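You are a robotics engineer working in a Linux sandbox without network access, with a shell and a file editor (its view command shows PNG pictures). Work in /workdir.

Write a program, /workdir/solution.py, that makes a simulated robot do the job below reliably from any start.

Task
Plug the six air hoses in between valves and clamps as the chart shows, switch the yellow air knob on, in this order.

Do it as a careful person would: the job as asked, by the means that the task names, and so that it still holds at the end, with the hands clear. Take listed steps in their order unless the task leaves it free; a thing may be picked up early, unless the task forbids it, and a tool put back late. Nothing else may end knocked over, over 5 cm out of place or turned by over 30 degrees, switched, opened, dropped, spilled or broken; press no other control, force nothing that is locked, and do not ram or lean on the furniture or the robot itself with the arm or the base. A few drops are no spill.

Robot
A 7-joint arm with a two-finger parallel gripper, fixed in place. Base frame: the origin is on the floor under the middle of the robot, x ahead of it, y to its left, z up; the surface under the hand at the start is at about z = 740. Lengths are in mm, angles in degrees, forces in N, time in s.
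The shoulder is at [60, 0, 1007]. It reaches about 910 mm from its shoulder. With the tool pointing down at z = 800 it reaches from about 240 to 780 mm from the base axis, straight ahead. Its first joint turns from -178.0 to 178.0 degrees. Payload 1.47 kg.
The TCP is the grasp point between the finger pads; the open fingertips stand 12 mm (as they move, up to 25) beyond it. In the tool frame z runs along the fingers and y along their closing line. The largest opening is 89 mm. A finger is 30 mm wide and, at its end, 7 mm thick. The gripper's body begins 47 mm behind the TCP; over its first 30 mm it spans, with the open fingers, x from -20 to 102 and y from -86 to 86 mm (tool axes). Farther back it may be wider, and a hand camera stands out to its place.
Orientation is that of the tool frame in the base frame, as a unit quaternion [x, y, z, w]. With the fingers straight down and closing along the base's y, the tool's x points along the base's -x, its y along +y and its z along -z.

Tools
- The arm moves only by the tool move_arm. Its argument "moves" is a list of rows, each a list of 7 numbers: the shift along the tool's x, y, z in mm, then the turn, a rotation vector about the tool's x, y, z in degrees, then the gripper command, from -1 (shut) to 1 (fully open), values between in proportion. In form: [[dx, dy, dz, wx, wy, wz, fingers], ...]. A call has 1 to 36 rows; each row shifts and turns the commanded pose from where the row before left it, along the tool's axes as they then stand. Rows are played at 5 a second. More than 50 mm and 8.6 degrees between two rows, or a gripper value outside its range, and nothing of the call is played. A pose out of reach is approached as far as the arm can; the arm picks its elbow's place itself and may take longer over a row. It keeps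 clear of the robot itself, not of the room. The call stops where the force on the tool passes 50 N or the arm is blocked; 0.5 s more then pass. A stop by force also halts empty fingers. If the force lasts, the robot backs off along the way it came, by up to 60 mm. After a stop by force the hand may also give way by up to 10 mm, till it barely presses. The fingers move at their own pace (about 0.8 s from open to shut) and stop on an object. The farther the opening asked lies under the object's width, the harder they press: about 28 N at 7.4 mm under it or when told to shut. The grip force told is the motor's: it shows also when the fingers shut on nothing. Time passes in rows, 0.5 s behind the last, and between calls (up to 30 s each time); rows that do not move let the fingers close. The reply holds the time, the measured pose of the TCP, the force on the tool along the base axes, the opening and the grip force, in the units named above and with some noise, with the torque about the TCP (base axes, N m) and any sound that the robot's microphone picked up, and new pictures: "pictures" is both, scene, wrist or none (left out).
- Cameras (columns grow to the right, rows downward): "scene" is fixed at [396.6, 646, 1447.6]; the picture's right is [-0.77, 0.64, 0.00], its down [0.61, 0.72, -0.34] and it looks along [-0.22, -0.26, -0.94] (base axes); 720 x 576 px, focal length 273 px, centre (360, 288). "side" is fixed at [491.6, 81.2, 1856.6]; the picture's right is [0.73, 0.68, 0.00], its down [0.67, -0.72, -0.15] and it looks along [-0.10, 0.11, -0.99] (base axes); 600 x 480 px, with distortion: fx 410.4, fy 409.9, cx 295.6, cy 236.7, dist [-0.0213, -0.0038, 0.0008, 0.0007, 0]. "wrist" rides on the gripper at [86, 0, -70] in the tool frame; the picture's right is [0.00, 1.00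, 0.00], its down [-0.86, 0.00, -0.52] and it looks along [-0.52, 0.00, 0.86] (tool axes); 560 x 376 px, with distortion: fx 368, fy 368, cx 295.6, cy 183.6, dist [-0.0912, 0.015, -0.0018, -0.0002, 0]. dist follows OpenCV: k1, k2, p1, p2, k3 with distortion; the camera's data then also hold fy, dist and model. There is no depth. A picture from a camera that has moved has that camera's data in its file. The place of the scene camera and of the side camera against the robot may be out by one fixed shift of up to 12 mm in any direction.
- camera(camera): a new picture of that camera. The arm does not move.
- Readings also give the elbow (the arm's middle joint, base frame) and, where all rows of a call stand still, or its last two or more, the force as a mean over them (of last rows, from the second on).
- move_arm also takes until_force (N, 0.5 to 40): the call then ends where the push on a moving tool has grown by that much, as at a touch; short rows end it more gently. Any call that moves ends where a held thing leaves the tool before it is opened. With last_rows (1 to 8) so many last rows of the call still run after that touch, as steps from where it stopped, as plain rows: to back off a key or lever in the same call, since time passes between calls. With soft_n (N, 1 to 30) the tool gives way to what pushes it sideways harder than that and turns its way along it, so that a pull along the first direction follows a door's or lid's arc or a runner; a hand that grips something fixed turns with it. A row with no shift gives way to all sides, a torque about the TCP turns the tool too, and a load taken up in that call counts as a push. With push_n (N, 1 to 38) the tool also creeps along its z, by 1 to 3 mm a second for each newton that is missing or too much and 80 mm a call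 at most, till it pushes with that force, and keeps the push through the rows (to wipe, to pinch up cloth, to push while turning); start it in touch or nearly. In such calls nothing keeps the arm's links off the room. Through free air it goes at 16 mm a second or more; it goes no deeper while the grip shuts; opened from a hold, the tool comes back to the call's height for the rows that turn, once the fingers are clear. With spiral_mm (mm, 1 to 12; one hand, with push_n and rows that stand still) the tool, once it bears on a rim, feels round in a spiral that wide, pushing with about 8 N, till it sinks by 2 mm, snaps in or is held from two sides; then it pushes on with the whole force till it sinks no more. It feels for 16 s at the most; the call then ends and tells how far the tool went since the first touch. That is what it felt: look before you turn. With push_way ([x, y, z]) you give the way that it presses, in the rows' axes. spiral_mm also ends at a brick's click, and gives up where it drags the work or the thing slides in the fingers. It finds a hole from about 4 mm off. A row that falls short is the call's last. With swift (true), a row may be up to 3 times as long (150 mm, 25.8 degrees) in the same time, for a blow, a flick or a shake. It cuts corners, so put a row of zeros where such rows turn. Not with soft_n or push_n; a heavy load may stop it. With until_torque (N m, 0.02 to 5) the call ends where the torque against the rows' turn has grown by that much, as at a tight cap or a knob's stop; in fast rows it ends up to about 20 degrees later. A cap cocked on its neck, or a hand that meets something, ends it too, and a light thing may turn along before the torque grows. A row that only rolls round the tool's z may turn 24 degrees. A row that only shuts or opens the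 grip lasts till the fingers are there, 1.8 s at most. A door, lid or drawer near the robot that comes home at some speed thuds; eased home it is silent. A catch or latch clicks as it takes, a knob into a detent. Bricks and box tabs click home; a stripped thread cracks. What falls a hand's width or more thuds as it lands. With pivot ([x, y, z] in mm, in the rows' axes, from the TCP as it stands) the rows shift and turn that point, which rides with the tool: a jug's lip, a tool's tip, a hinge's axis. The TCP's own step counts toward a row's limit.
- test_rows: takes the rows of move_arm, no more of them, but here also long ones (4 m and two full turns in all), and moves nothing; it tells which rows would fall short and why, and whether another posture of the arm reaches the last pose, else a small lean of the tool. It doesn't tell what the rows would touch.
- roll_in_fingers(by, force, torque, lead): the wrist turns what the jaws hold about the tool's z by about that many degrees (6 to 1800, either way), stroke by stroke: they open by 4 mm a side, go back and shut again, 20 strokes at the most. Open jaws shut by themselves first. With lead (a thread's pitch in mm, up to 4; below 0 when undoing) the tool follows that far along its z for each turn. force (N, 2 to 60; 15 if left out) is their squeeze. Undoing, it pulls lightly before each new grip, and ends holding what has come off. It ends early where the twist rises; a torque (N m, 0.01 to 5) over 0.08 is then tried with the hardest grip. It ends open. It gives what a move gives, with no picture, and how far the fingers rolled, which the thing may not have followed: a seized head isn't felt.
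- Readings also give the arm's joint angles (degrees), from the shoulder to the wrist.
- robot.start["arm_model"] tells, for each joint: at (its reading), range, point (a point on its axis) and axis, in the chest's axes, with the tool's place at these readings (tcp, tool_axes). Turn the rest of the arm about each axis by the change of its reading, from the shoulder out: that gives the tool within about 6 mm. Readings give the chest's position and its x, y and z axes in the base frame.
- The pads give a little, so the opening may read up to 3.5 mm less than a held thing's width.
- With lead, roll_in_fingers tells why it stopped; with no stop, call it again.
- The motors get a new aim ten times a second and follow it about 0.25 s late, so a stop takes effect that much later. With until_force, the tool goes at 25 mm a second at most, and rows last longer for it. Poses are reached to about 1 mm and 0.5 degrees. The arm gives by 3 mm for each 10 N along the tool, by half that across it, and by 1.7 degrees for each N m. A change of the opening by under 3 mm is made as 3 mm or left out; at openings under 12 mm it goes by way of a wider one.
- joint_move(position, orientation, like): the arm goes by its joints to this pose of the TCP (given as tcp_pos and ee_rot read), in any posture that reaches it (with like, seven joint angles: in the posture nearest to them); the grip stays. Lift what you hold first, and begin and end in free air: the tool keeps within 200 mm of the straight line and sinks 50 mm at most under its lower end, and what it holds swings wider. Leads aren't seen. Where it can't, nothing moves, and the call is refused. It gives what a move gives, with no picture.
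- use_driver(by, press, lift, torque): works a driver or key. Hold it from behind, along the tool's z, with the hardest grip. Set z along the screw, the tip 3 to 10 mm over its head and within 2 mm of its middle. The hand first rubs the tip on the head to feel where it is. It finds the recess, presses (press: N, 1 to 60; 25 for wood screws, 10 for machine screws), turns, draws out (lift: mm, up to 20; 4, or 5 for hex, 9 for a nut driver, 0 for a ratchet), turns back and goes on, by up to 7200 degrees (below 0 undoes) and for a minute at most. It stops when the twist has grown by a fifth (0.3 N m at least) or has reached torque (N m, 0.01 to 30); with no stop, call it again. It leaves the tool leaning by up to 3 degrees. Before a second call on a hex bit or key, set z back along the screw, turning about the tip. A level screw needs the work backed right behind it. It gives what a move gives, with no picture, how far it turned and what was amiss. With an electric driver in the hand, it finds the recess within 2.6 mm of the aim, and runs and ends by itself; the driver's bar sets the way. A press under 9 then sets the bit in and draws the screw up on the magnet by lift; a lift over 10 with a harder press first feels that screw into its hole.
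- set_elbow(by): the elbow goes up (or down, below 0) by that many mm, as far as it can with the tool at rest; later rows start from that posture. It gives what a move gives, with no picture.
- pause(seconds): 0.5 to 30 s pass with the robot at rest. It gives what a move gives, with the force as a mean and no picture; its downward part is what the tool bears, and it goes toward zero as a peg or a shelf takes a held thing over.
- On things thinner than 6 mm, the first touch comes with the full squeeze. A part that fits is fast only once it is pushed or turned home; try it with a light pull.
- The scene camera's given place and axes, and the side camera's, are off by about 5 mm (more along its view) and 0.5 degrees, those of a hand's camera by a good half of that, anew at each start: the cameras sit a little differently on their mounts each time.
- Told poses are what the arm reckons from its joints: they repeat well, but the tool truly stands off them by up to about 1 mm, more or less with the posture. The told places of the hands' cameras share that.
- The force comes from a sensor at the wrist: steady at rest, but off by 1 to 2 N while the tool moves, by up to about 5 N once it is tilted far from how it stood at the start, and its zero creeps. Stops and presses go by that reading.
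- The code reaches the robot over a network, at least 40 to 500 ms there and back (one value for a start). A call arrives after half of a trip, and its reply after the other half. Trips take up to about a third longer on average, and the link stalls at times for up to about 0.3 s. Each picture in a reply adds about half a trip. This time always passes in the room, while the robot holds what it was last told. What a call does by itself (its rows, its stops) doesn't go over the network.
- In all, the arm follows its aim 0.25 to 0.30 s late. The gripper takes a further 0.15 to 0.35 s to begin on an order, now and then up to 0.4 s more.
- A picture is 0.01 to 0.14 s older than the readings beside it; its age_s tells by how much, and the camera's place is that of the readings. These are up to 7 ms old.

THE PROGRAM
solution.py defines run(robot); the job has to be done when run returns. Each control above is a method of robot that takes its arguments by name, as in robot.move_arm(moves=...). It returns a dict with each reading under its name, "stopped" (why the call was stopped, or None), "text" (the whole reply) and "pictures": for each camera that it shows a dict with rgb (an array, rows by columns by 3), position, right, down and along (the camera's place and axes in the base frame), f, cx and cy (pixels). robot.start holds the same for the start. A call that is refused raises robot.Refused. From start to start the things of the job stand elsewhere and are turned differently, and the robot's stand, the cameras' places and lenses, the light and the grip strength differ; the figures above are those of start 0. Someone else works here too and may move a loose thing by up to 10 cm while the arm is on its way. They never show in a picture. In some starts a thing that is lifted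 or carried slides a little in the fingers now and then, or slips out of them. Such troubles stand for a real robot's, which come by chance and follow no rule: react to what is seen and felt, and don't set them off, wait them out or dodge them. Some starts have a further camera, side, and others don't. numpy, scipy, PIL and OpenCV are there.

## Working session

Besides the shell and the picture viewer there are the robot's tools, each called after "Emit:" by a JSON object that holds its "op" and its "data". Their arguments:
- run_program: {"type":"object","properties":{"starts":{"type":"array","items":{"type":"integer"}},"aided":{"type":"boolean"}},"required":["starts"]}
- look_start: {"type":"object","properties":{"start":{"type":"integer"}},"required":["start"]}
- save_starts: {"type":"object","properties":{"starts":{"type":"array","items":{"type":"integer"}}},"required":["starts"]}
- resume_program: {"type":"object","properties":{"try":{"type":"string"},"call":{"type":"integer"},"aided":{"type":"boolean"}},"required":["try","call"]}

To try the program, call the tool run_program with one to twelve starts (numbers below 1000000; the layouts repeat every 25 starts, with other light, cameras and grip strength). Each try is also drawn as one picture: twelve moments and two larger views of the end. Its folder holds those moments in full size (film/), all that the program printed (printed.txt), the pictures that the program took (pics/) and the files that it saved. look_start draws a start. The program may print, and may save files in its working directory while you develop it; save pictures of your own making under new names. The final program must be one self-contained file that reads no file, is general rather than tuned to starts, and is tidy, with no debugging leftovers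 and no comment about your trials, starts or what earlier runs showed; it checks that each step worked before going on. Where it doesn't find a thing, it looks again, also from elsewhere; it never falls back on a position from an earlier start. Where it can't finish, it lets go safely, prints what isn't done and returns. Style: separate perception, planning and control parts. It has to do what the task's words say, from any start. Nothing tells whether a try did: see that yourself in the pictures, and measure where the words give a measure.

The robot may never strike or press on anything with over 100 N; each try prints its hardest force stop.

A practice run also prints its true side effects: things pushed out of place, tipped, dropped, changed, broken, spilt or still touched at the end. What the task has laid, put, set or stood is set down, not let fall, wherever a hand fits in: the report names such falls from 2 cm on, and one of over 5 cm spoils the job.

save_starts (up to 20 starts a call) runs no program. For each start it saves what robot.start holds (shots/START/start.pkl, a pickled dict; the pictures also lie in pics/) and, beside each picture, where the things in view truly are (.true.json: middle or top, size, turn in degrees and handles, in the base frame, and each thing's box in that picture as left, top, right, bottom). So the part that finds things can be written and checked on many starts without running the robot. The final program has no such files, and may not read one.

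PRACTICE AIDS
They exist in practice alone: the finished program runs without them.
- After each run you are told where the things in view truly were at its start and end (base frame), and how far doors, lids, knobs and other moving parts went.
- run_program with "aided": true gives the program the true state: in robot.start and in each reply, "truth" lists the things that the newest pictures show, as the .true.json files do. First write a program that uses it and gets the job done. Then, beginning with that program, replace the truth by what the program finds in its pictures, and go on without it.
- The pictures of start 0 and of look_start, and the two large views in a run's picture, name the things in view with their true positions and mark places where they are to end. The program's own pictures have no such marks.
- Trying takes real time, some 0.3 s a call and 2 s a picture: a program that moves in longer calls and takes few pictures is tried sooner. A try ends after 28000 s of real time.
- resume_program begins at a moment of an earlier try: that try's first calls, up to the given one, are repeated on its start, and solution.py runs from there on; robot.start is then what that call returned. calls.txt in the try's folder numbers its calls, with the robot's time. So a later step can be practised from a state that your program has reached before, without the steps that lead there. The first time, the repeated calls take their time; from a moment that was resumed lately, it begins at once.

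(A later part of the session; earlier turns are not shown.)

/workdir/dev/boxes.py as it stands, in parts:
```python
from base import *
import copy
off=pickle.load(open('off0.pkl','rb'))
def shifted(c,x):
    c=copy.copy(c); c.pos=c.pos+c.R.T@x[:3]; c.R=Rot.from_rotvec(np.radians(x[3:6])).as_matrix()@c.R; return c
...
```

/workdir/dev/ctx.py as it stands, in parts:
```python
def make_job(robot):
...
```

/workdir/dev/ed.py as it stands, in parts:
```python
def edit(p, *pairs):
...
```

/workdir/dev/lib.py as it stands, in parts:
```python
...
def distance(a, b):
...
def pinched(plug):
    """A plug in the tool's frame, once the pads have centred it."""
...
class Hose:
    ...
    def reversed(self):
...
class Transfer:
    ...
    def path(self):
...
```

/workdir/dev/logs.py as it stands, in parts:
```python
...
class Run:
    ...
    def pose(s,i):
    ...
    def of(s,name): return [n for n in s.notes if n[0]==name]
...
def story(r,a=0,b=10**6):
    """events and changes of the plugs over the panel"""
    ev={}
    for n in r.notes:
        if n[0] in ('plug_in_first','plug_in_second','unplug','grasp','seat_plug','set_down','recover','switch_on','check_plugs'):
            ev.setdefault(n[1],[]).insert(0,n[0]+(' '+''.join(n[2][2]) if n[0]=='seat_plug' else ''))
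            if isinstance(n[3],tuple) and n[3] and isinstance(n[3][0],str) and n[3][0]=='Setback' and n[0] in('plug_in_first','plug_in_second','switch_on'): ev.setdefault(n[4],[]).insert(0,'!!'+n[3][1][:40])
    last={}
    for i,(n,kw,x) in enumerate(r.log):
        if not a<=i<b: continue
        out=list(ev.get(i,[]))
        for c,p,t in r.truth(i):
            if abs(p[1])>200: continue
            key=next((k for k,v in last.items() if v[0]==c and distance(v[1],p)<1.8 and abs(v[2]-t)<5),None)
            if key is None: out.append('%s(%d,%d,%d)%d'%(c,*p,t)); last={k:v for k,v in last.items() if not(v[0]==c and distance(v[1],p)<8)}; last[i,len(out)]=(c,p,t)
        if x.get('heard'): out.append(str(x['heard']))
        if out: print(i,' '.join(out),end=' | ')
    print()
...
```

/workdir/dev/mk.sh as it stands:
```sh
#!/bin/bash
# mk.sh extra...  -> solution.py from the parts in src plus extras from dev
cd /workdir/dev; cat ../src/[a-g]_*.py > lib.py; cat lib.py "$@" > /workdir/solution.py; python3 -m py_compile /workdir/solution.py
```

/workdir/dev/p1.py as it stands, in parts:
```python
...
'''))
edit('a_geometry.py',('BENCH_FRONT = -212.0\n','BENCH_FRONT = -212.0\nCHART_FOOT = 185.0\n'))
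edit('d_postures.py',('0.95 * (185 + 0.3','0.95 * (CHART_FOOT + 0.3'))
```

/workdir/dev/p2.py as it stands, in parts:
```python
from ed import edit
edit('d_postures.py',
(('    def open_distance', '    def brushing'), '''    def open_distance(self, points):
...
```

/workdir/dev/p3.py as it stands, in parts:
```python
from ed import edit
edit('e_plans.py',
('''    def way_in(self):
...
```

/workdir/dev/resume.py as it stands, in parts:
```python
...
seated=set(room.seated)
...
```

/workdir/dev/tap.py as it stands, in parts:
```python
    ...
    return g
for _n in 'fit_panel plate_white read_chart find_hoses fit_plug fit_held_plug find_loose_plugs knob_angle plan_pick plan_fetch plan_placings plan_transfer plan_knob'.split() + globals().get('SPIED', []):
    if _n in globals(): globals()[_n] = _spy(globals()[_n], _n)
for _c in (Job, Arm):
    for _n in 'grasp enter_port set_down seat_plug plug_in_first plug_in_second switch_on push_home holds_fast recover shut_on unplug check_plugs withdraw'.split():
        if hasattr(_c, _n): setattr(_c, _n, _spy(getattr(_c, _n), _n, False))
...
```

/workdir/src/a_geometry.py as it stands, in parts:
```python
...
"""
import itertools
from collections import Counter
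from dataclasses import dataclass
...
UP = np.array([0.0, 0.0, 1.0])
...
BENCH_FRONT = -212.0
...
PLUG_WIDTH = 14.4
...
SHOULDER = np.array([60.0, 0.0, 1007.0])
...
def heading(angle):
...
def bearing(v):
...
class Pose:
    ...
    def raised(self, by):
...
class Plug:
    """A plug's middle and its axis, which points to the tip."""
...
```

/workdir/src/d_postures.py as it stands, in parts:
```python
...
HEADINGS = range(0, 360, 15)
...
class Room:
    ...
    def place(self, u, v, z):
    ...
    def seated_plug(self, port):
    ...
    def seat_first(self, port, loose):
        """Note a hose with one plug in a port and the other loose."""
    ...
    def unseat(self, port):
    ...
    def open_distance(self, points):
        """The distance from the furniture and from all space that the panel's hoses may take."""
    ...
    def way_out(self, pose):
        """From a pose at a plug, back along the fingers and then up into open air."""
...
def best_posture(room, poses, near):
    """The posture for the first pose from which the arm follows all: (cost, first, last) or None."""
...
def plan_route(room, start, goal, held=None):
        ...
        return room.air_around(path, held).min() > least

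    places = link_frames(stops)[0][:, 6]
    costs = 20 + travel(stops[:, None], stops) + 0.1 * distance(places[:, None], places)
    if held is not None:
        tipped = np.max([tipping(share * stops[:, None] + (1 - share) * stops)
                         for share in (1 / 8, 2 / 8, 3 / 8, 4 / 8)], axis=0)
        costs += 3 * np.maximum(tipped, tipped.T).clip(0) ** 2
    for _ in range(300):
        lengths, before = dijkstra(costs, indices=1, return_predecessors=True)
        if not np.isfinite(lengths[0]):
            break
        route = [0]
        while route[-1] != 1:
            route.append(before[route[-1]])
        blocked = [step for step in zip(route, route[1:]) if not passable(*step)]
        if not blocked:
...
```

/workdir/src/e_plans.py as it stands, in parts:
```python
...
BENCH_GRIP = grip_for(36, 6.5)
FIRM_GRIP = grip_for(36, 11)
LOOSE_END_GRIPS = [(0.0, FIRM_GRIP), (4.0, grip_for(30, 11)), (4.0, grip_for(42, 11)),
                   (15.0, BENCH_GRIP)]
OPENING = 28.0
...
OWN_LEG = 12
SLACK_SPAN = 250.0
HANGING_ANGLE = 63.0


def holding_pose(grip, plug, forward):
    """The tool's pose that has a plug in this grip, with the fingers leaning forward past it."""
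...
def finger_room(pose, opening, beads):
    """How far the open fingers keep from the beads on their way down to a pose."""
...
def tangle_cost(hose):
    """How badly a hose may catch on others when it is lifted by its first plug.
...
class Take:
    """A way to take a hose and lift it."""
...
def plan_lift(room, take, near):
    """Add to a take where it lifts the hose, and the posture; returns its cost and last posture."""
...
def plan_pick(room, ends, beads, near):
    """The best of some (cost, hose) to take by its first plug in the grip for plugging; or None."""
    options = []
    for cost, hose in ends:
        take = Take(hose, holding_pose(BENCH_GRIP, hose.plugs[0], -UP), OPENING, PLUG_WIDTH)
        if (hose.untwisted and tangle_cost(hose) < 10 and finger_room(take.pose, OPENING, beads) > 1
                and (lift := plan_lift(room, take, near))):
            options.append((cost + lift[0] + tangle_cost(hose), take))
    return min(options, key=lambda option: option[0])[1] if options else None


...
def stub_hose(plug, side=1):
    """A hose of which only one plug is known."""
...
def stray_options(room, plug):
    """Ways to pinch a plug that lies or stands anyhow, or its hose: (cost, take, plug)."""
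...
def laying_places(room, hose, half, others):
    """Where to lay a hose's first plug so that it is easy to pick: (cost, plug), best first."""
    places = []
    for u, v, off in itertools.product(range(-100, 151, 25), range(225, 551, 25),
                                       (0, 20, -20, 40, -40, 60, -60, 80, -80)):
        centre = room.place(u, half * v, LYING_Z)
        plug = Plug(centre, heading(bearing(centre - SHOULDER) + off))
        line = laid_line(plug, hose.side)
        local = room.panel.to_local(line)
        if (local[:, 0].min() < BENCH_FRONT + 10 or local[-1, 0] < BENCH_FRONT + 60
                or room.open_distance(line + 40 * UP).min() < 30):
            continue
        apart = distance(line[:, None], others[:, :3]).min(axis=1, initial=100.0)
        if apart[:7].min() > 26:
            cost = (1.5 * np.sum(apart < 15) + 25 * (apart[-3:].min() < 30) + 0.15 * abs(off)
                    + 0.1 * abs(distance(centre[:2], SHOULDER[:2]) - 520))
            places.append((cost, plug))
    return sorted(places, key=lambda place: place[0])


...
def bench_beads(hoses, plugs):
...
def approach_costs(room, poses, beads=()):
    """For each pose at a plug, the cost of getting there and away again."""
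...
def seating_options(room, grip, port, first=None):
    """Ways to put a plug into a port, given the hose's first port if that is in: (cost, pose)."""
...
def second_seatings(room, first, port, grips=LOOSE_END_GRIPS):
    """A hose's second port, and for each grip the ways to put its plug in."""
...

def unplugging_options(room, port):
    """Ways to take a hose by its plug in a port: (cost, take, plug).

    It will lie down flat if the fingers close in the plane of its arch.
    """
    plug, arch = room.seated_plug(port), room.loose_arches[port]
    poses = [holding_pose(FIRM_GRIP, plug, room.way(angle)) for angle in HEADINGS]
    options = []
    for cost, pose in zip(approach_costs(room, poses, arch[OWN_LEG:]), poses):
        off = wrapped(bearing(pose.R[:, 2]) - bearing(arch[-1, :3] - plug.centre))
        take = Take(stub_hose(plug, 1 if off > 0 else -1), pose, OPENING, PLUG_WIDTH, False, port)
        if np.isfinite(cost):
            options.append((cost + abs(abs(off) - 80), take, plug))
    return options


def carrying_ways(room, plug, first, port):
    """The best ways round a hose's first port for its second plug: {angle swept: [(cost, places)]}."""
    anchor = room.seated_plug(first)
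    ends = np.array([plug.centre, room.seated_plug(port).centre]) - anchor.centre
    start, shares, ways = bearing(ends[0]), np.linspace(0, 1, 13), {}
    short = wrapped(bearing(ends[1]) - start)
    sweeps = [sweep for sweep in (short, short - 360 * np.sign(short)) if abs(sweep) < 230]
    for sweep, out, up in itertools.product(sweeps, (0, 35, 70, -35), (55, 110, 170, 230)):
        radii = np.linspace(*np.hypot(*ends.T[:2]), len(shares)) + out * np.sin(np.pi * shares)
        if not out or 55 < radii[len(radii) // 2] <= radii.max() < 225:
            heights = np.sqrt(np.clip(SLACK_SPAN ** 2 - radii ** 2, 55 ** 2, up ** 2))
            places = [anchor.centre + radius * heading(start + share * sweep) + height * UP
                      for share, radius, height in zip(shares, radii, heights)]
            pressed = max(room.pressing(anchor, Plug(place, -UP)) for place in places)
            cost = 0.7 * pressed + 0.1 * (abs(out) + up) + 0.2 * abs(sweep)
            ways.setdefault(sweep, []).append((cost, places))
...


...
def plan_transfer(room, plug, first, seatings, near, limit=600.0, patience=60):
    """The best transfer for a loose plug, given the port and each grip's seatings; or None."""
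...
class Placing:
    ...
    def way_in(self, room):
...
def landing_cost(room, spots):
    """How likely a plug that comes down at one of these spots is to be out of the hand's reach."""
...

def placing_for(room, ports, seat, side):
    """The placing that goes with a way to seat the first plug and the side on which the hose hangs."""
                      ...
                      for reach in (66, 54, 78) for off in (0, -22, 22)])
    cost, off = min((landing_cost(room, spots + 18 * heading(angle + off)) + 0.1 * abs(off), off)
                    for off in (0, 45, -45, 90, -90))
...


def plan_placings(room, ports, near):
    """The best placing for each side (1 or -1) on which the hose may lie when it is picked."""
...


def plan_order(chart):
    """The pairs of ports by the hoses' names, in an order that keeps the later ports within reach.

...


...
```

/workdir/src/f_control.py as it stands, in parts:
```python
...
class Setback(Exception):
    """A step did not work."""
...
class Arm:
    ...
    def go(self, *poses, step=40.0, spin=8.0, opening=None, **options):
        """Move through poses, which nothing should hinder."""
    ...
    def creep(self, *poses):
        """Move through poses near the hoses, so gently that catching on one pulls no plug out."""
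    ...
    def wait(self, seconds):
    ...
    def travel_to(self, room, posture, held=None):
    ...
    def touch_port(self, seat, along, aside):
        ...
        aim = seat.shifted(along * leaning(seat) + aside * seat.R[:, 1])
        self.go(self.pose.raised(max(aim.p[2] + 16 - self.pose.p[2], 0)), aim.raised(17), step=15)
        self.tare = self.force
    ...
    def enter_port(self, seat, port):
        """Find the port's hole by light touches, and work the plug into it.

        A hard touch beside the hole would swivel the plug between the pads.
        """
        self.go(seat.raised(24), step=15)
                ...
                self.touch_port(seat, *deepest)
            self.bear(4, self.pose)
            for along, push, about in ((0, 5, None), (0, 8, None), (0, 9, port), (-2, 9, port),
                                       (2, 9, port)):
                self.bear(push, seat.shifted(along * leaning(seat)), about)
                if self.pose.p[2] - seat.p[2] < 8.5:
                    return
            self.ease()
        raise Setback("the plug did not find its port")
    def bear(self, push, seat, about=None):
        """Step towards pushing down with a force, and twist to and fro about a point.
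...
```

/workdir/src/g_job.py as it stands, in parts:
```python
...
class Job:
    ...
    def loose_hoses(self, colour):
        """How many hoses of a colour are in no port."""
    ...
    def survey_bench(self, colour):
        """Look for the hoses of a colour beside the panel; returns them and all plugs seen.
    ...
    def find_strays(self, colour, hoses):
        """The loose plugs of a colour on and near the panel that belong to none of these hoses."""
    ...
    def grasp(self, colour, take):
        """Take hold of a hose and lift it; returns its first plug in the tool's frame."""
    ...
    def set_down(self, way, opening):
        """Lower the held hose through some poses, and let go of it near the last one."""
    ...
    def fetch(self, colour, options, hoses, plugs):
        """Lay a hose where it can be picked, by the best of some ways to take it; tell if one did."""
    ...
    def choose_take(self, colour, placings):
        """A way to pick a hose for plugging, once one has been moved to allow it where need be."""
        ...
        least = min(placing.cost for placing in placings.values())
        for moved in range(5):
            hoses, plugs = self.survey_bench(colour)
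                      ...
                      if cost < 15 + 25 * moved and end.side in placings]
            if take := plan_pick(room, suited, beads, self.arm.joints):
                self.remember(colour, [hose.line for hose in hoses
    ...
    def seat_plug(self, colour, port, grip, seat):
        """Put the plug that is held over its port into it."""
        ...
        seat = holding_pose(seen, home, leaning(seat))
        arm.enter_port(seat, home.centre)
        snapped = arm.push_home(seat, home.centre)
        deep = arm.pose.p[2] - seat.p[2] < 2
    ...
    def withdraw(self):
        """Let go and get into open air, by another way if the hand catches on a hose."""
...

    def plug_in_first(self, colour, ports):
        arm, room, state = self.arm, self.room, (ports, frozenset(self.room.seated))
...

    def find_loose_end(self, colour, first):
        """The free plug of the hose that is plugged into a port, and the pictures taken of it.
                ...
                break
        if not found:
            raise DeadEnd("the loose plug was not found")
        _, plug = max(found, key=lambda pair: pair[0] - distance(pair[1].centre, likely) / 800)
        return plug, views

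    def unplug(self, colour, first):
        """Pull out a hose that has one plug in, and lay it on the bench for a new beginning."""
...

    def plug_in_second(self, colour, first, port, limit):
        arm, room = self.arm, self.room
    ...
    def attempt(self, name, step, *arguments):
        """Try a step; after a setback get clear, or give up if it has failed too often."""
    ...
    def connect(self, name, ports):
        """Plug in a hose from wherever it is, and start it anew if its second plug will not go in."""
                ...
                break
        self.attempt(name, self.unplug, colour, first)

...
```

```bash
cd /workdir/dev; cat > t24.py <<'EOF'
from logs import *
import glob,os
rows=[]
for d in sorted(glob.glob('/workdir/runs/02[67]_*')):
    r=Run(os.path.basename(d)); out=[]
    for n in r.of('seat_plug'):
        e=[m for m in r.of('enter_port') if n[1]<=m[1]<=n[4]]
        if not e: continue
        seat=e[0][2][1]; home=e[0][2][2]
        def H(i): return r.pose(i).p[2]-seat.p[2]
        def Pz(i):
            t=min([t for t in r.log[i][2].get('truth',[]) if 'plug' in t['name']],key=lambda t:distance(t['centre'],home),default=None)
            return t['centre'][2]-home[2] if t else np.nan
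        feels=[i for i in range(e[0][1],e[0][4]) if 'until_force' in r.log[i][1]]
        snap=[i for i in range(n[1],n[4]) if 'snap' in str(r.log[i][2].get('heard'))]
        top=max(feels[:3],key=H); ent=e[0][4]-1
        out.append('%s%s %.0f(%.0f) %.0f(%.0f) %s n%d'%(n[2][2][0],n[2][2][1][0],H(top),Pz(top),H(ent),Pz(ent),'%.0f'%H(snap[0]) if snap else '-',n[4]-n[1]))
        rows.append((H(top),Pz(top),H(ent),Pz(ent),H(snap[0]) if snap else np.nan,n[4]-n[1]))
    print(r.name[4:],' | '.join(out))
a=np.array(rows); print(np.nanpercentile(a,[0,5,25,50,75,95,100],axis=0))
EOF
python3 t24.py
```

```text
start0 1b 15(14) 8(6) 1 n20 | Bb 15(14) 7(6) 1 n18 | Ab 13(13) 7(6) 1 n19 | 2b 15(14) 8(6) 2 n18 | 1r 14(14) 7(6) 1 n18 | Br 11(11) 6(6) 0 n13 | 2r 14(13) 7(6) 1 n18 | Ar 11(11) 6(6) -0 n12
start13 1b 14(14) 7(7) 1 n18 | Bb 14(14) 7(6) 0 n18 | Ab 15(14) 7(6) 1 n18 | 2b 15(15) 8(7) 2 n18 | 1r 15(15) 8(7) 2 n18 | Br 14(13) 6(6) 0 n18 | 2r 15(15) 7(7) 1 n20 | Ar 11(11) 7(6) 0 n12 | Cb 11(11) 7(7) 0 n16 | 3b 15(15) 7(7) 1 n16 | 3r 14(1) 7(1) 1 n18 | Cr 14(0) 6(0) -1 n21
start17 1b 16(15) 7(6) 2 n18 | Bb 15(14) 7(6) 1 n19 | Ab 15(14) 7(6) 1 n18 | 2b 15(14) 8(8) 2 n19 | 1r 15(15) 8(7) 2 n18 | Br 15(14) 7(6) 1 n18 | 2r 15(2) 8(2) -0 n25 | 2r 15(2) 7(2) 1 n18 | Ar 14(0) 7(0) -0 n18 | Cb 14(13) 7(6) 1 n20 | 3b 16(15) 8(7) 2 n18
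start2 1b 15(14) 7(6) 1 n18 | Bb 15(13) 7(5) 2 n16 | Ab 14(13) 6(5) -0 n16 | 2b 15(14) 6(6) -1 n17 | 1r 14(14) 7(6) 1 n18 | Br 11(10) 6(5) -2 n12 | 2r 11(11) 7(6) 1 n12 | Ar 14(13) 6(5) -0 n16 | Cb 11(10) 6(5) 0 n14 | 3b 11(11) 7(6) 1 n12 | 3r 15(0) 7(0) 1 n18 | Cr 11(-1) 6(-1) -0 n12
start26 1b 16(14) 7(5) 3 n19 | Bb 14(14) 7(6) 0 n20 | Ab 16(13) 8(6) 2 n21 | 2b 18(14) 17(14) - n61 | 2b 15(13) 8(6) 3 n18 | 1r 11(11) 7(6) 1 n12 | Br 14(14) 7(6) 2 n18 | 2r 14(13) 7(6) 1 n18 | Ar 11(11) 6(6) 0 n12 | Cb 17(14) 8(6) 2 n64 | 3b 15(14) 7(6) 1 n18 | 3r 16(0) 7(0) 4 n18 | Cr 11(-0) 6(-0) -0 n14
start28 1b 16(15) 8(7) 3 n14 | Bb 15(14) 7(6) 1 n16 | Ab 13(12) 7(6) 0 n16 | 2b 17(15) 8(7) 3 n19 | 1r 15(15) 8(7) 0 n20 | Br 15(14) 8(7) 1 n20 | 2r 16(1) 7(1) 2 n18 | Ar 16(0) 8(0) 1 n18 | Cb 15(13) 8(6) 3 n18 | 3b 16(15) 7(6) 3 n19 | 3r 16(15) 7(6) 2 n19 | Cr 14(13) 7(6) 1 n21
start29 1b 15(14) 7(6) 1 n19 | Bb 14(12) 7(5) 1 n18 | Ab 14(13) 6(5) 0 n18 | Ab 14(13) 7(5) 1 n18 | 2b 15(14) 7(6) 2 n18 | 1r 14(14) 6(6) 1 n16 | Br 10(10) 6(5) -0 n12 | 2r 15(14) 8(6) 1 n18 | Ar 10(10) 5(5) -1 n12
start30 1b 15(15) 8(7) 1 n20 | Bb 15(14) 7(6) 1 n18 | Ab 15(13) 8(6) 2 n18 | 2b 16(15) 7(7) 2 n18 | 1r 15(14) 8(7) 2 n14 | Br 14(14) 7(6) 1 n18 | 2r 15(15) 8(7) 2 n19 | Ar 15(14) 7(6) 1 n18 | Cb 14(13) 7(6) 1 n18 | 3b 16(15) 8(7) 2 n18 | 3r 15(1) 7(1) 1 n20 | Cr 14(0) 7(0) 0 n19
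start31 1b 15(14) 8(7) 2 n18 | Bb 15(14) 7(6) 1 n16 | Ab 11(11) 7(6) 0 n12 | 2b 16(15) 8(7) 3 n18 | 1r 15(14) 8(7) 2 n18 | Br 14(14) 7(7) 2 n18 | 2r 15(2) 8(2) 2 n18 | Ar 15(-0) 6(-0) 0 n18 | Cb 15(14) 7(6) 1 n18 | 3b 15(14) 7(7) 2 n18 | 3r 15(14) 8(7) 2 n14 | Cr 14(14) 7(6) -0 n20
start32 1b 14(14) 6(6) 0 n18 | Bb 15(13) 7(5) 1 n18 | Ab 14(13) 7(5) 1 n16 | Ab 11(10) 6(5) -0 n12 | 2b 15(14) 7(6) 1 n20 | 1r 15(14) 8(6) 3 n18 | Br 14(13) 7(5) 2 n18 | 2r 15(14) 8(6) 2 n18 | Ar 15(13) 7(5) 1 n18 | Cb 11(10) 6(5) -0 n12
start33 1b 15(13) 7(6) 2 n18 | Bb 11(10) 7(6) 1 n12 | Ab 13(12) 6(5) -0 n20 | 2b 15(14) 7(6) 2 n18 | 1r 15(14) 7(6) 1 n18 | Br 11(10) 6(5) 0 n12 | 2r 14(14) 7(7) 2 n17 | Ar 11(10) 6(5) 0 n12 | Cb 11(10) 6(5) 1 n12 | 3b 15(13) 7(6) 1 n20 | 3r 14(-0) 7(-0) 0 n19 | Cr 14(-1) 6(-1) -0 n18
start34 1b 15(15) 7(7) 1 n20 | Bb 15(14) 7(6) 1 n18 | Ab 14(14) 7(7) 0 n18 | 2b 16(15) 8(7) 2 n16 | 1r 16(1) 8(1) 1 n20 | Br 14(0) 6(0) 0 n18 | 2r 16(15) 8(8) 3 n18 | Ar 13(13) 6(6) 0 n18 | Cb 15(14) 7(6) 1 n18 | 3b 16(15) 8(7) 1 n20 | 3r 15(15) 8(7) 2 n18 | Cr 11(11) 6(6) -1 n15
[[10.3 -0.9  5.3 -0.9 -1.6 12. ]
 [10.8  0.1  5.8  0.1 -0.4 12. ]
 [13.9 11.   6.6  5.3  0.3 16. ]
 [14.6 13.6  7.2  6.   1.1 18. ]
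 [15.2 14.2  7.5  6.5  1.7 18. ]
 [15.9 15.   8.2  7.2  2.7 20. ]
 [17.6 15.2 16.9 14.4  3.6 64. ]]
```

```bash
cd /workdir/dev; cat > /tmp/e1.py <<'EOF'
import sys; sys.path.insert(0,'/workdir/dev')
from ed import edit
edit('a_geometry.py',('import itertools\n','import copy\nimport itertools\n'))
edit('d_postures.py',('for _ in range(300):','for _ in range(1500):'))
edit('f_control.py',
('max(aim.p[2] + 16 - self.pose.p[2], 0)), aim.raised(17), step=15)','max(aim.p[2] + 17 - self.pose.p[2], 0)), aim.raised(18), step=15)'),
('''        A hard touch beside the hole would swivel the plug between the pads.
''','''        A hard touch beside the hole would swivel the plug between the pads. Returns the seat at
        the height that the touches tell.
'''),
('''            self.bear(4, self.pose)
''','''            seat = seat.raised(max(max(heights.values()) - 15, 0))
            self.bear(4, self.pose)
'''),
('''                if self.pose.p[2] - seat.p[2] < 8.5:
                    return
''','''                if self.pose.p[2] - seat.p[2] < 8.8:
                    return seat
'''))
edit('e_plans.py',
('HANGING_ANGLE = 63.0\n','''# Where a hose's free plug hangs, by the side on which it lay: (angle from the fingers' lean, reach).
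USUAL_HANGS = {1: (-63.0, 66.0), -1: (63.0, 66.0)}
'''),
('''        if (hose.untwisted and tangle_cost(hose) < 10 and finger_room(take.pose, OPENING, beads) > 1
''','''        if (tangle_cost(hose) < 10 and finger_room(take.pose, OPENING, beads) > 1
'''),
('''        if (local[:, 0].min() < BENCH_FRONT + 10 or local[-1, 0] < BENCH_FRONT + 60
                or room.open_distance(line + 40 * UP).min() < 30):
            continue
''','''        margins = np.array([local[:, 0].min() - BENCH_FRONT + 20, local[-1, 0] - BENCH_FRONT - 30,
                            room.open_distance(line + 40 * UP).min()])
        if margins.min() < 30:
            continue
'''),
('''                    + 0.1 * abs(distance(centre[:2], SHOULDER[:2]) - 520))
''','''                    + 0.1 * abs(distance(centre[:2], SHOULDER[:2]) - 520)
                    + 0.2 * (not hose.untwisted) * np.maximum(100 - margins, 0).sum())
'''),
(('def unplugging_options(','def carrying_ways('),''),
(('def placing_for(','    cost, off = min('),'''def placing_for(room, ports, seat, hang):
    """The placing that goes with a way to seat the first plug and with how its hose hangs."""
    held, angle = room.seated_plug(ports[0]), bearing(seat.R[:, 2]) + hang[0]
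    spots = np.array([held.centre + share * hang[1] * heading(angle + off)
                      for share in (1, 0.82, 1.18) for off in (0, -22, 22)])
'''),
(('def plan_placings(','def plan_order('),'''def plan_placings(room, ports, grip, hangs, near):
    """The best placing for each of some ways in which the hose may hang, under the same keys."""
    options, seconds, best = [], {}, {}
    for order in (ports, ports[::-1]):
        seconds[order] = second_seatings(room, *order, LOOSE_END_GRIPS[:1])
        for (cost, seat), key in itertools.product(seating_options(room, grip, order[0]), hangs):
            placing = placing_for(room, order, seat, hangs[key])
            placing.cost += cost
            options.append((key, placing))
    for key, placing in sorted(options, key=lambda option: option[1].cost)[:24]:
        limit = min([other.cost + 80 * (its != key) for its, other in best.items()], default=500)
        path = placing.way_in(room) + [placing.seat] + room.way_out(placing.seat)
        if placing.cost + 50 < limit and (found := best_posture(room, path, near)):
            rest = plan_transfer(room, placing.landing, placing.ports[0], seconds[placing.ports],
                                 found[2], limit - placing.cost, 15)
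            if rest:
                placing.cost, placing.posture = placing.cost + rest.cost, found[1]
                best[key] = placing
    return best


def hiding_place(room, port):
    """Where the loose plug of a port's hose would be hardest to see."""
    spots = [room.seated_plug(port).centre + 95 * heading(angle) - 25 * UP for angle in HEADINGS]
    return Plug(max(spots, key=lambda spot: landing_cost(
        room, spot + np.array([30 * heading(angle) for angle in HEADINGS]))), -UP)


def plan_replugging(room, ports, first, near):
    """How to pull out a hose's first plug and place it anew, turned: (take, placing) or None."""
    plug, arch = room.seated_plug(first), room.loose_arches[first]
    poses = [holding_pose(FIRM_GRIP, plug, room.way(angle)) for angle in HEADINGS]
    costs, loose = approach_costs(room, poses, arch[OWN_LEG:]), arch[-1, :3] - plug.centre
    takes = {}
    for k in np.argsort(costs)[:np.isfinite(costs).sum()]:
        take = Take(stub_hose(plug), poses[k], OPENING, PLUG_WIDTH, False, first)
        if len(takes) < 4 and plan_lift(room, take, near):
            takes[k] = take
    hangs = {k: (bearing(loose) - bearing(poses[k].R[:, 2]), np.clip(np.hypot(*loose[:2]), 66, 120))
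             for k in takes}
    emptied = copy.deepcopy(room)
    emptied.unseat(first)
    placings = plan_placings(emptied, ports, FIRM_GRIP, hangs, near)
    best = min(placings, key=lambda k: costs[k] + placings[k].cost, default=None)
    return None if best is None else (takes[best], placings[best])


'''))
edit('g_job.py',
(('        for moved in range(5):','            if take := plan_pick'),'''        for moved in range(6):
            hoses, plugs = self.survey_bench(colour)
            if len(hoses) < self.loose_hoses(colour):
                strays = self.find_strays(colour, hoses) or ([] if hoses or moved > 1 else plugs)
                options = [option for plug in strays[:4] for option in stray_options(room, plug)]
                if self.fetch(colour, options, hoses, plugs):
                    continue
            beads = bench_beads(hoses, plugs)
            ends = [(placings[end.side].cost - least if end.side in placings else 100.0, end)
                    for hose in hoses for end in (hose, hose.reversed())]
            suited = [(cost + 80 * (not end.untwisted), end) for cost, end in ends
                      if end.side in placings]
            suited = [(cost, end) for cost, end in suited if cost < 15 + 25 * moved]
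            if not hoses:
                suited = [(0.0, stub_hose(plug, side)) for plug in plugs for side in placings]
'''),
("        arm.enter_port(seat, home.centre)\n","        seat = arm.enter_port(seat, home.centre)\n"),
(('    def plug_in_first(','    def find_loose_end('),'''    def place(self, colour, take, placing):
        """Take a hose and put its first plug in; if that fails, lay it back on the bench."""
        arm, room = self.arm, self.room
        grip = pinched(self.grasp(colour, take))
        way, first = placing.way_in(room), placing.ports[0]
        try:
            found = best_posture(room, way + [placing.seat] + room.way_out(placing.seat), arm.joints)
            arm.travel_to(room, found[1] if found else placing.posture, grip)
            arm.go(way[1], step=22)
            arm.wait(2)
            arm.go(*way[2:], step=12)
            self.seat_plug(colour, first, grip, placing.seat)
        except Setback:
            if arm.holding and take.from_bench:
                arm.creep(arm.pose.raised(20), *(pose for pose in way[::-1]
                                                 if pose.p[2] > arm.pose.p[2] + 20))
                arm.travel_to(room, plan_lift(room, take, arm.joints)[1], grip)
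                self.set_down([take.pose.raised(30), take.pose], OPENING)
            raise
        room.seat_first(first, placing.landing)
        self.withdraw()

    def plug_in_first(self, colour, ports):
        state = (ports, frozenset(self.room.seated))
        if state not in self.placings:
            self.placings[state] = plan_placings(self.room, ports, BENCH_GRIP, USUAL_HANGS,
                                                 self.arm.joints)
        if not self.placings[state]:
            raise Setback("the ports cannot be reached")
        take = self.choose_take(colour, self.placings[state])
        self.place(colour, take, self.placings[state][take.hose.side])

    def replug(self, colour, ports, first):
        """Put a hose's first plug in anew, so that the other comes to stand elsewhere."""
        plan = plan_replugging(self.room, ports, first, self.arm.joints)
        if plan is None:
            raise Setback("the hose cannot be taken out again")
        self.place(colour, *plan)

'''),
('''        if not found:
            raise DeadEnd''','''        if not found:
            room.seat_first(first, hiding_place(room, first))
            raise DeadEnd'''),
(('    def unplug(','    def plug_in_second('),''),
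('self.attempt(name, self.unplug, colour, first)','self.attempt(name, self.replug, colour, ports, first)'),
)
edit('/workdir/dev/tap.py',('shut_on unplug check_plugs','shut_on replug place check_plugs'),('plan_transfer plan_knob','plan_transfer plan_knob plan_replugging'))
edit('/workdir/dev/logs.py',("'plug_in_second','unplug','grasp'","'plug_in_second','unplug','replug','grasp'"))
EOF
python3 /tmp/e1.py; ./mk.sh tap.py; python3 t22.py 026_start17
cat > x10.py <<'EOF'

def run(robot):
    job = make_job(robot); job.half_of = lambda colour: 1 if colour == 'blue' else -1
    ports = (('2', 'blue'), ('A', 'blue'))
    for _ in range(4):
        if not job.room.seated.issuperset(ports): job.connect('x', ports)
    job.attempt('c', job.check_plugs)
EOF
python3 resume.py 027_start29 122; ./mk.sh ctx.py x10.py tap.py; sed -n '118,126p' ../runs/027_start29/calls.txt | cut -c1-100
```

```text
026_start17 P1:-10(0) l1:-4(0) l1:-14(0) l1:-14(0) P2:-8(0) l1:-7(0) P2:-3(0) l2:-9(0) P2:0(0) l3:0(0) P2:-2(0) l1:-13(0) l1:-14(0) P2:1(5) l1:-14(0)
seated {('A', 'blue'), ('1', 'blue'), ('B', 'blue')}
118 285.4 s move_arm
119 286.5 s move_arm
120 288.6 s move_arm
121 299.6 s move_arm
122 302.8 s joint_move
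123 303.1 s camera
124 305.9 s joint_move
125 306.2 s camera
126 309.5 s joint_move
```

Emit:
{"op": "resume_program", "data": {"try": "027_start29", "call": 121, "aided": true}}

```text
start 29: the program ran to its end; ended at 300 s after 0 calls; force stops 0; side effects: none; picture: runs/028_start29/film.png
truly, at the start (base frame, mm): blue air hose middle [153.0, 482.0, 744.0]; blue hose plug middle [228.0, 393.0, 748.0], turned -85.0 degrees; blue hose plug middle [258.0, 434.0, 748.0], turned 29.0 degrees; blue air hose middle [243.0, 510.0, 744.0]; blue hose plug middle [330.0, 432.0, 748.0], turned -66.0 degrees; blue hose plug middle [354.0, 479.0, 748.0], turned 19.0 degrees; blue air hose middle [267.0, 591.0, 744.0]; blue hose plug middle [370.0, 538.0, 748.0], turned -37.0 degrees; blue hose plug middle [382.0, 588.0, 748.0], turned 26.0 degrees; red air hose middle [658.0, -44.0, 746.0]; red hose plug middle [559.0, 20.0, 748.0], turned -122.0 degrees; red hose plug middle [600.0, 55.0, 749.0], turned -155.0 degrees; red air hose middle [725.0, -21.0, 746.0]; red hose plug middle [680.0, 86.0, 748.0], turned -10.0 degrees; red hose plug middle [730.0, 95.0, 748.0], turned -1.0 degrees; red air hose middle [815.0, 119.0, 744.0]
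truly, at the end (base frame, mm): blue air hose middle [530.0, 374.0, 861.0]; blue hose plug middle [529.0, 453.0, 769.0], turned -27.0 degrees; blue hose plug middle [451.0, 398.0, 797.0], turned 27.0 degrees; blue air hose middle [502.0, 303.0, 904.0]; blue hose plug middle [530.0, 318.0, 797.0], turned -47.0 degrees; blue hose plug middle [451.0, 306.0, 799.0], turned 115.0 degrees; blue air hose middle [267.0, 591.0, 744.0]; blue hose plug middle [370.0, 538.0, 748.0], turned -46.0 degrees; blue hose plug middle [382.0, 588.0, 748.0], turned 29.0 degrees; red air hose middle [658.0, -44.0, 746.0]; red hose plug middle [559.0, 20.0, 748.0], turned -122.0 degrees; red hose plug middle [600.0, 55.0, 749.0], turned -155.0 degrees; red air hose middle [725.0, -21.0, 746.0]; red hose plug middle [680.0, 86.0, 748.0], turned -10.0 degrees; red hose plug middle [730.0, 95.0, 748.0], turned -1.0 degrees; red air hose middle [815.0, 119.0, 744.0]
ne 2394, in run
    try: _run(t)
         ~~~~^^^
  File "solution.py", line 2344, in run
    if not job.room.seated.issuperset(ports): job.connect('x', ports)
                                              ~~~~~~~~~~~^^^^^^^^^^^^
  File "solution.py", line 2258, in connect
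    setback = self.attempt(name, self.plug_in_second, colour, first, second,
                           320 + 50 * self.failures[name])
  File "solution.py", line 2241, in attempt
    return step(*arguments)
  File "solution.py", line 2374, in g
    try: r = f(*a, **k)
             ~^^^^^^^^^
  File "solution.py", line 2205, in plug_in_second
    plug, views = self.find_loose_end(colour, first)
                  ~~~~~~~~~~~~~~~~~~~^^^^^^^^^^^^^^^
  File "solution.py", line 2189, in find_loose_end
    likely = room.loose_arches[first][-1, :3] - PLUG_TIP * UP
             ~~~~~~~~~~~~~~~~~^^^^^^^
KeyError: ('A', 'blue')

real 0 cpu 1 robot 300 calls 1
```

```bash
cd /workdir/dev; sed -i "s/^    for _ in range(4):/    job.room.seat_first(('A','blue'), Plug(job.room.place(85, 175, 763), -UP))\n&/" x10.py; ./mk.sh ctx.py x10.py tap.py
```

```text
(no output)
```

Emit:
{"op": "resume_program", "data": {"try": "027_start29", "call": 121, "aided": true}}

```text
start 29: the program ran to its end; ended at 530 s after 87 calls; force stops 0; side effects: none; picture: runs/029_start29/film.png
truly, at the start (base frame, mm): blue air hose middle [153.0, 482.0, 744.0]; blue hose plug middle [228.0, 393.0, 748.0], turned -85.0 degrees; blue hose plug middle [258.0, 434.0, 748.0], turned 29.0 degrees; blue air hose middle [243.0, 510.0, 744.0]; blue hose plug middle [330.0, 432.0, 748.0], turned -66.0 degrees; blue hose plug middle [354.0, 479.0, 748.0], turned 19.0 degrees; blue air hose middle [267.0, 591.0, 744.0]; blue hose plug middle [370.0, 538.0, 748.0], turned -37.0 degrees; blue hose plug middle [382.0, 588.0, 748.0], turned 26.0 degrees; red air hose middle [658.0, -44.0, 746.0]; red hose plug middle [559.0, 20.0, 748.0], turned -122.0 degrees; red hose plug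 middle [600.0, 55.0, 749.0], turned -155.0 degrees; red air hose middle [725.0, -21.0, 746.0]; red hose plug middle [680.0, 86.0, 748.0], turned -10.0 degrees; red hose plug middle [730.0, 95.0, 748.0], turned -1.0 degrees; red air hose middle [815.0, 119.0, 744.0]
truly, at the end (base frame, mm): blue air hose middle [492.0, 344.0, 896.0]; blue hose plug middle [484.0, 272.0, 799.0], turned 71.0 degrees; blue hose plug middle [451.0, 397.0, 797.0], turned 97.0 degrees; blue air hose middle [505.0, 304.0, 902.0]; blue hose plug middle [530.0, 318.0, 797.0], turned -47.0 degrees; blue hose plug middle [451.0, 306.0, 799.0], turned 114.0 degrees; blue air hose middle [267.0, 591.0, 744.0]; blue hose plug middle [370.0, 538.0, 748.0], turned -46.0 degrees; blue hose plug middle [382.0, 588.0, 748.0], turned 29.0 degrees; red air hose middle [658.0, -44.0, 746.0]; red hose plug middle [559.0, 20.0, 748.0], turned -122.0 degrees; red hose plug middle [600.0, 55.0, 749.0], turned -155.0 degrees; red air hose middle [725.0, -21.0, 746.0]; red hose plug middle [680.0, 86.0, 748.0], turned -10.0 degrees; red hose plug middle [730.0, 95.0, 748.0], turned -1.0 degrees; red air hose middle [815.0, 119.0, 744.0]
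Setback at x: the loose plug stands where it cannot be taken
real 509 cpu 20 robot 529 calls 88
```

```bash
cd /workdir/dev; python3 -c "
from logs import *
r=Run('029_start29'); story(r)" | cut -c1-1800; ./mk.sh tap.py
```

```text
0 b(128,97,769)35 b(34,113,797)1 b(33,1,797)0 b(-31,48,799)1 | 1 plug_in_second | 10 recover !!the loose plug stands where it cannot be | 11 replug grasp | 18 b(35,113,803)2 | 19 b(35,114,809)2 pop | 20 b(8,21,1063)16 b(-87,101,1292)2 | 21 b(50,138,1155)2 | 22 b(158,200,795)15 b(50,141,1035)1 | 24 b(32,111,846)2 | 25 seat_plug Ablue | 26 b(33,113,820)1 | 27 b(33,113,815)1 | 28 b(34,112,809)1 | 29 b(37,111,815)1 | 30 b(37,111,811)2 | 31 b(31,112,815)2 | 32 b(31,113,811)2 | 33 b(33,111,815)2 | 34 b(34,112,808)2 | 38 b(33,113,803)2 | 41 b(33,113,797)1 snap | 45 plug_in_second | 58 b(-31,2,851)2 | 59 seat_plug 2blue | 60 b(-32,0,821)4 | 61 b(-30,0,816)4 | 62 b(-30,0,811)3 | 63 b(-28,-2,815)3 | 64 b(-28,-1,813)4 | 65 b(-33,-1,816)4 | 66 b(-33,0,813)4 | 67 b(-31,-1,816)4 | 68 b(-30,0,811)3 | 71 b(-31,0,809)3 | 72 b(-31,0,805)2 | 75 b(-31,0,801)1 | 76 b(-31,0,799)1 snap | 80 check_plugs | 
```

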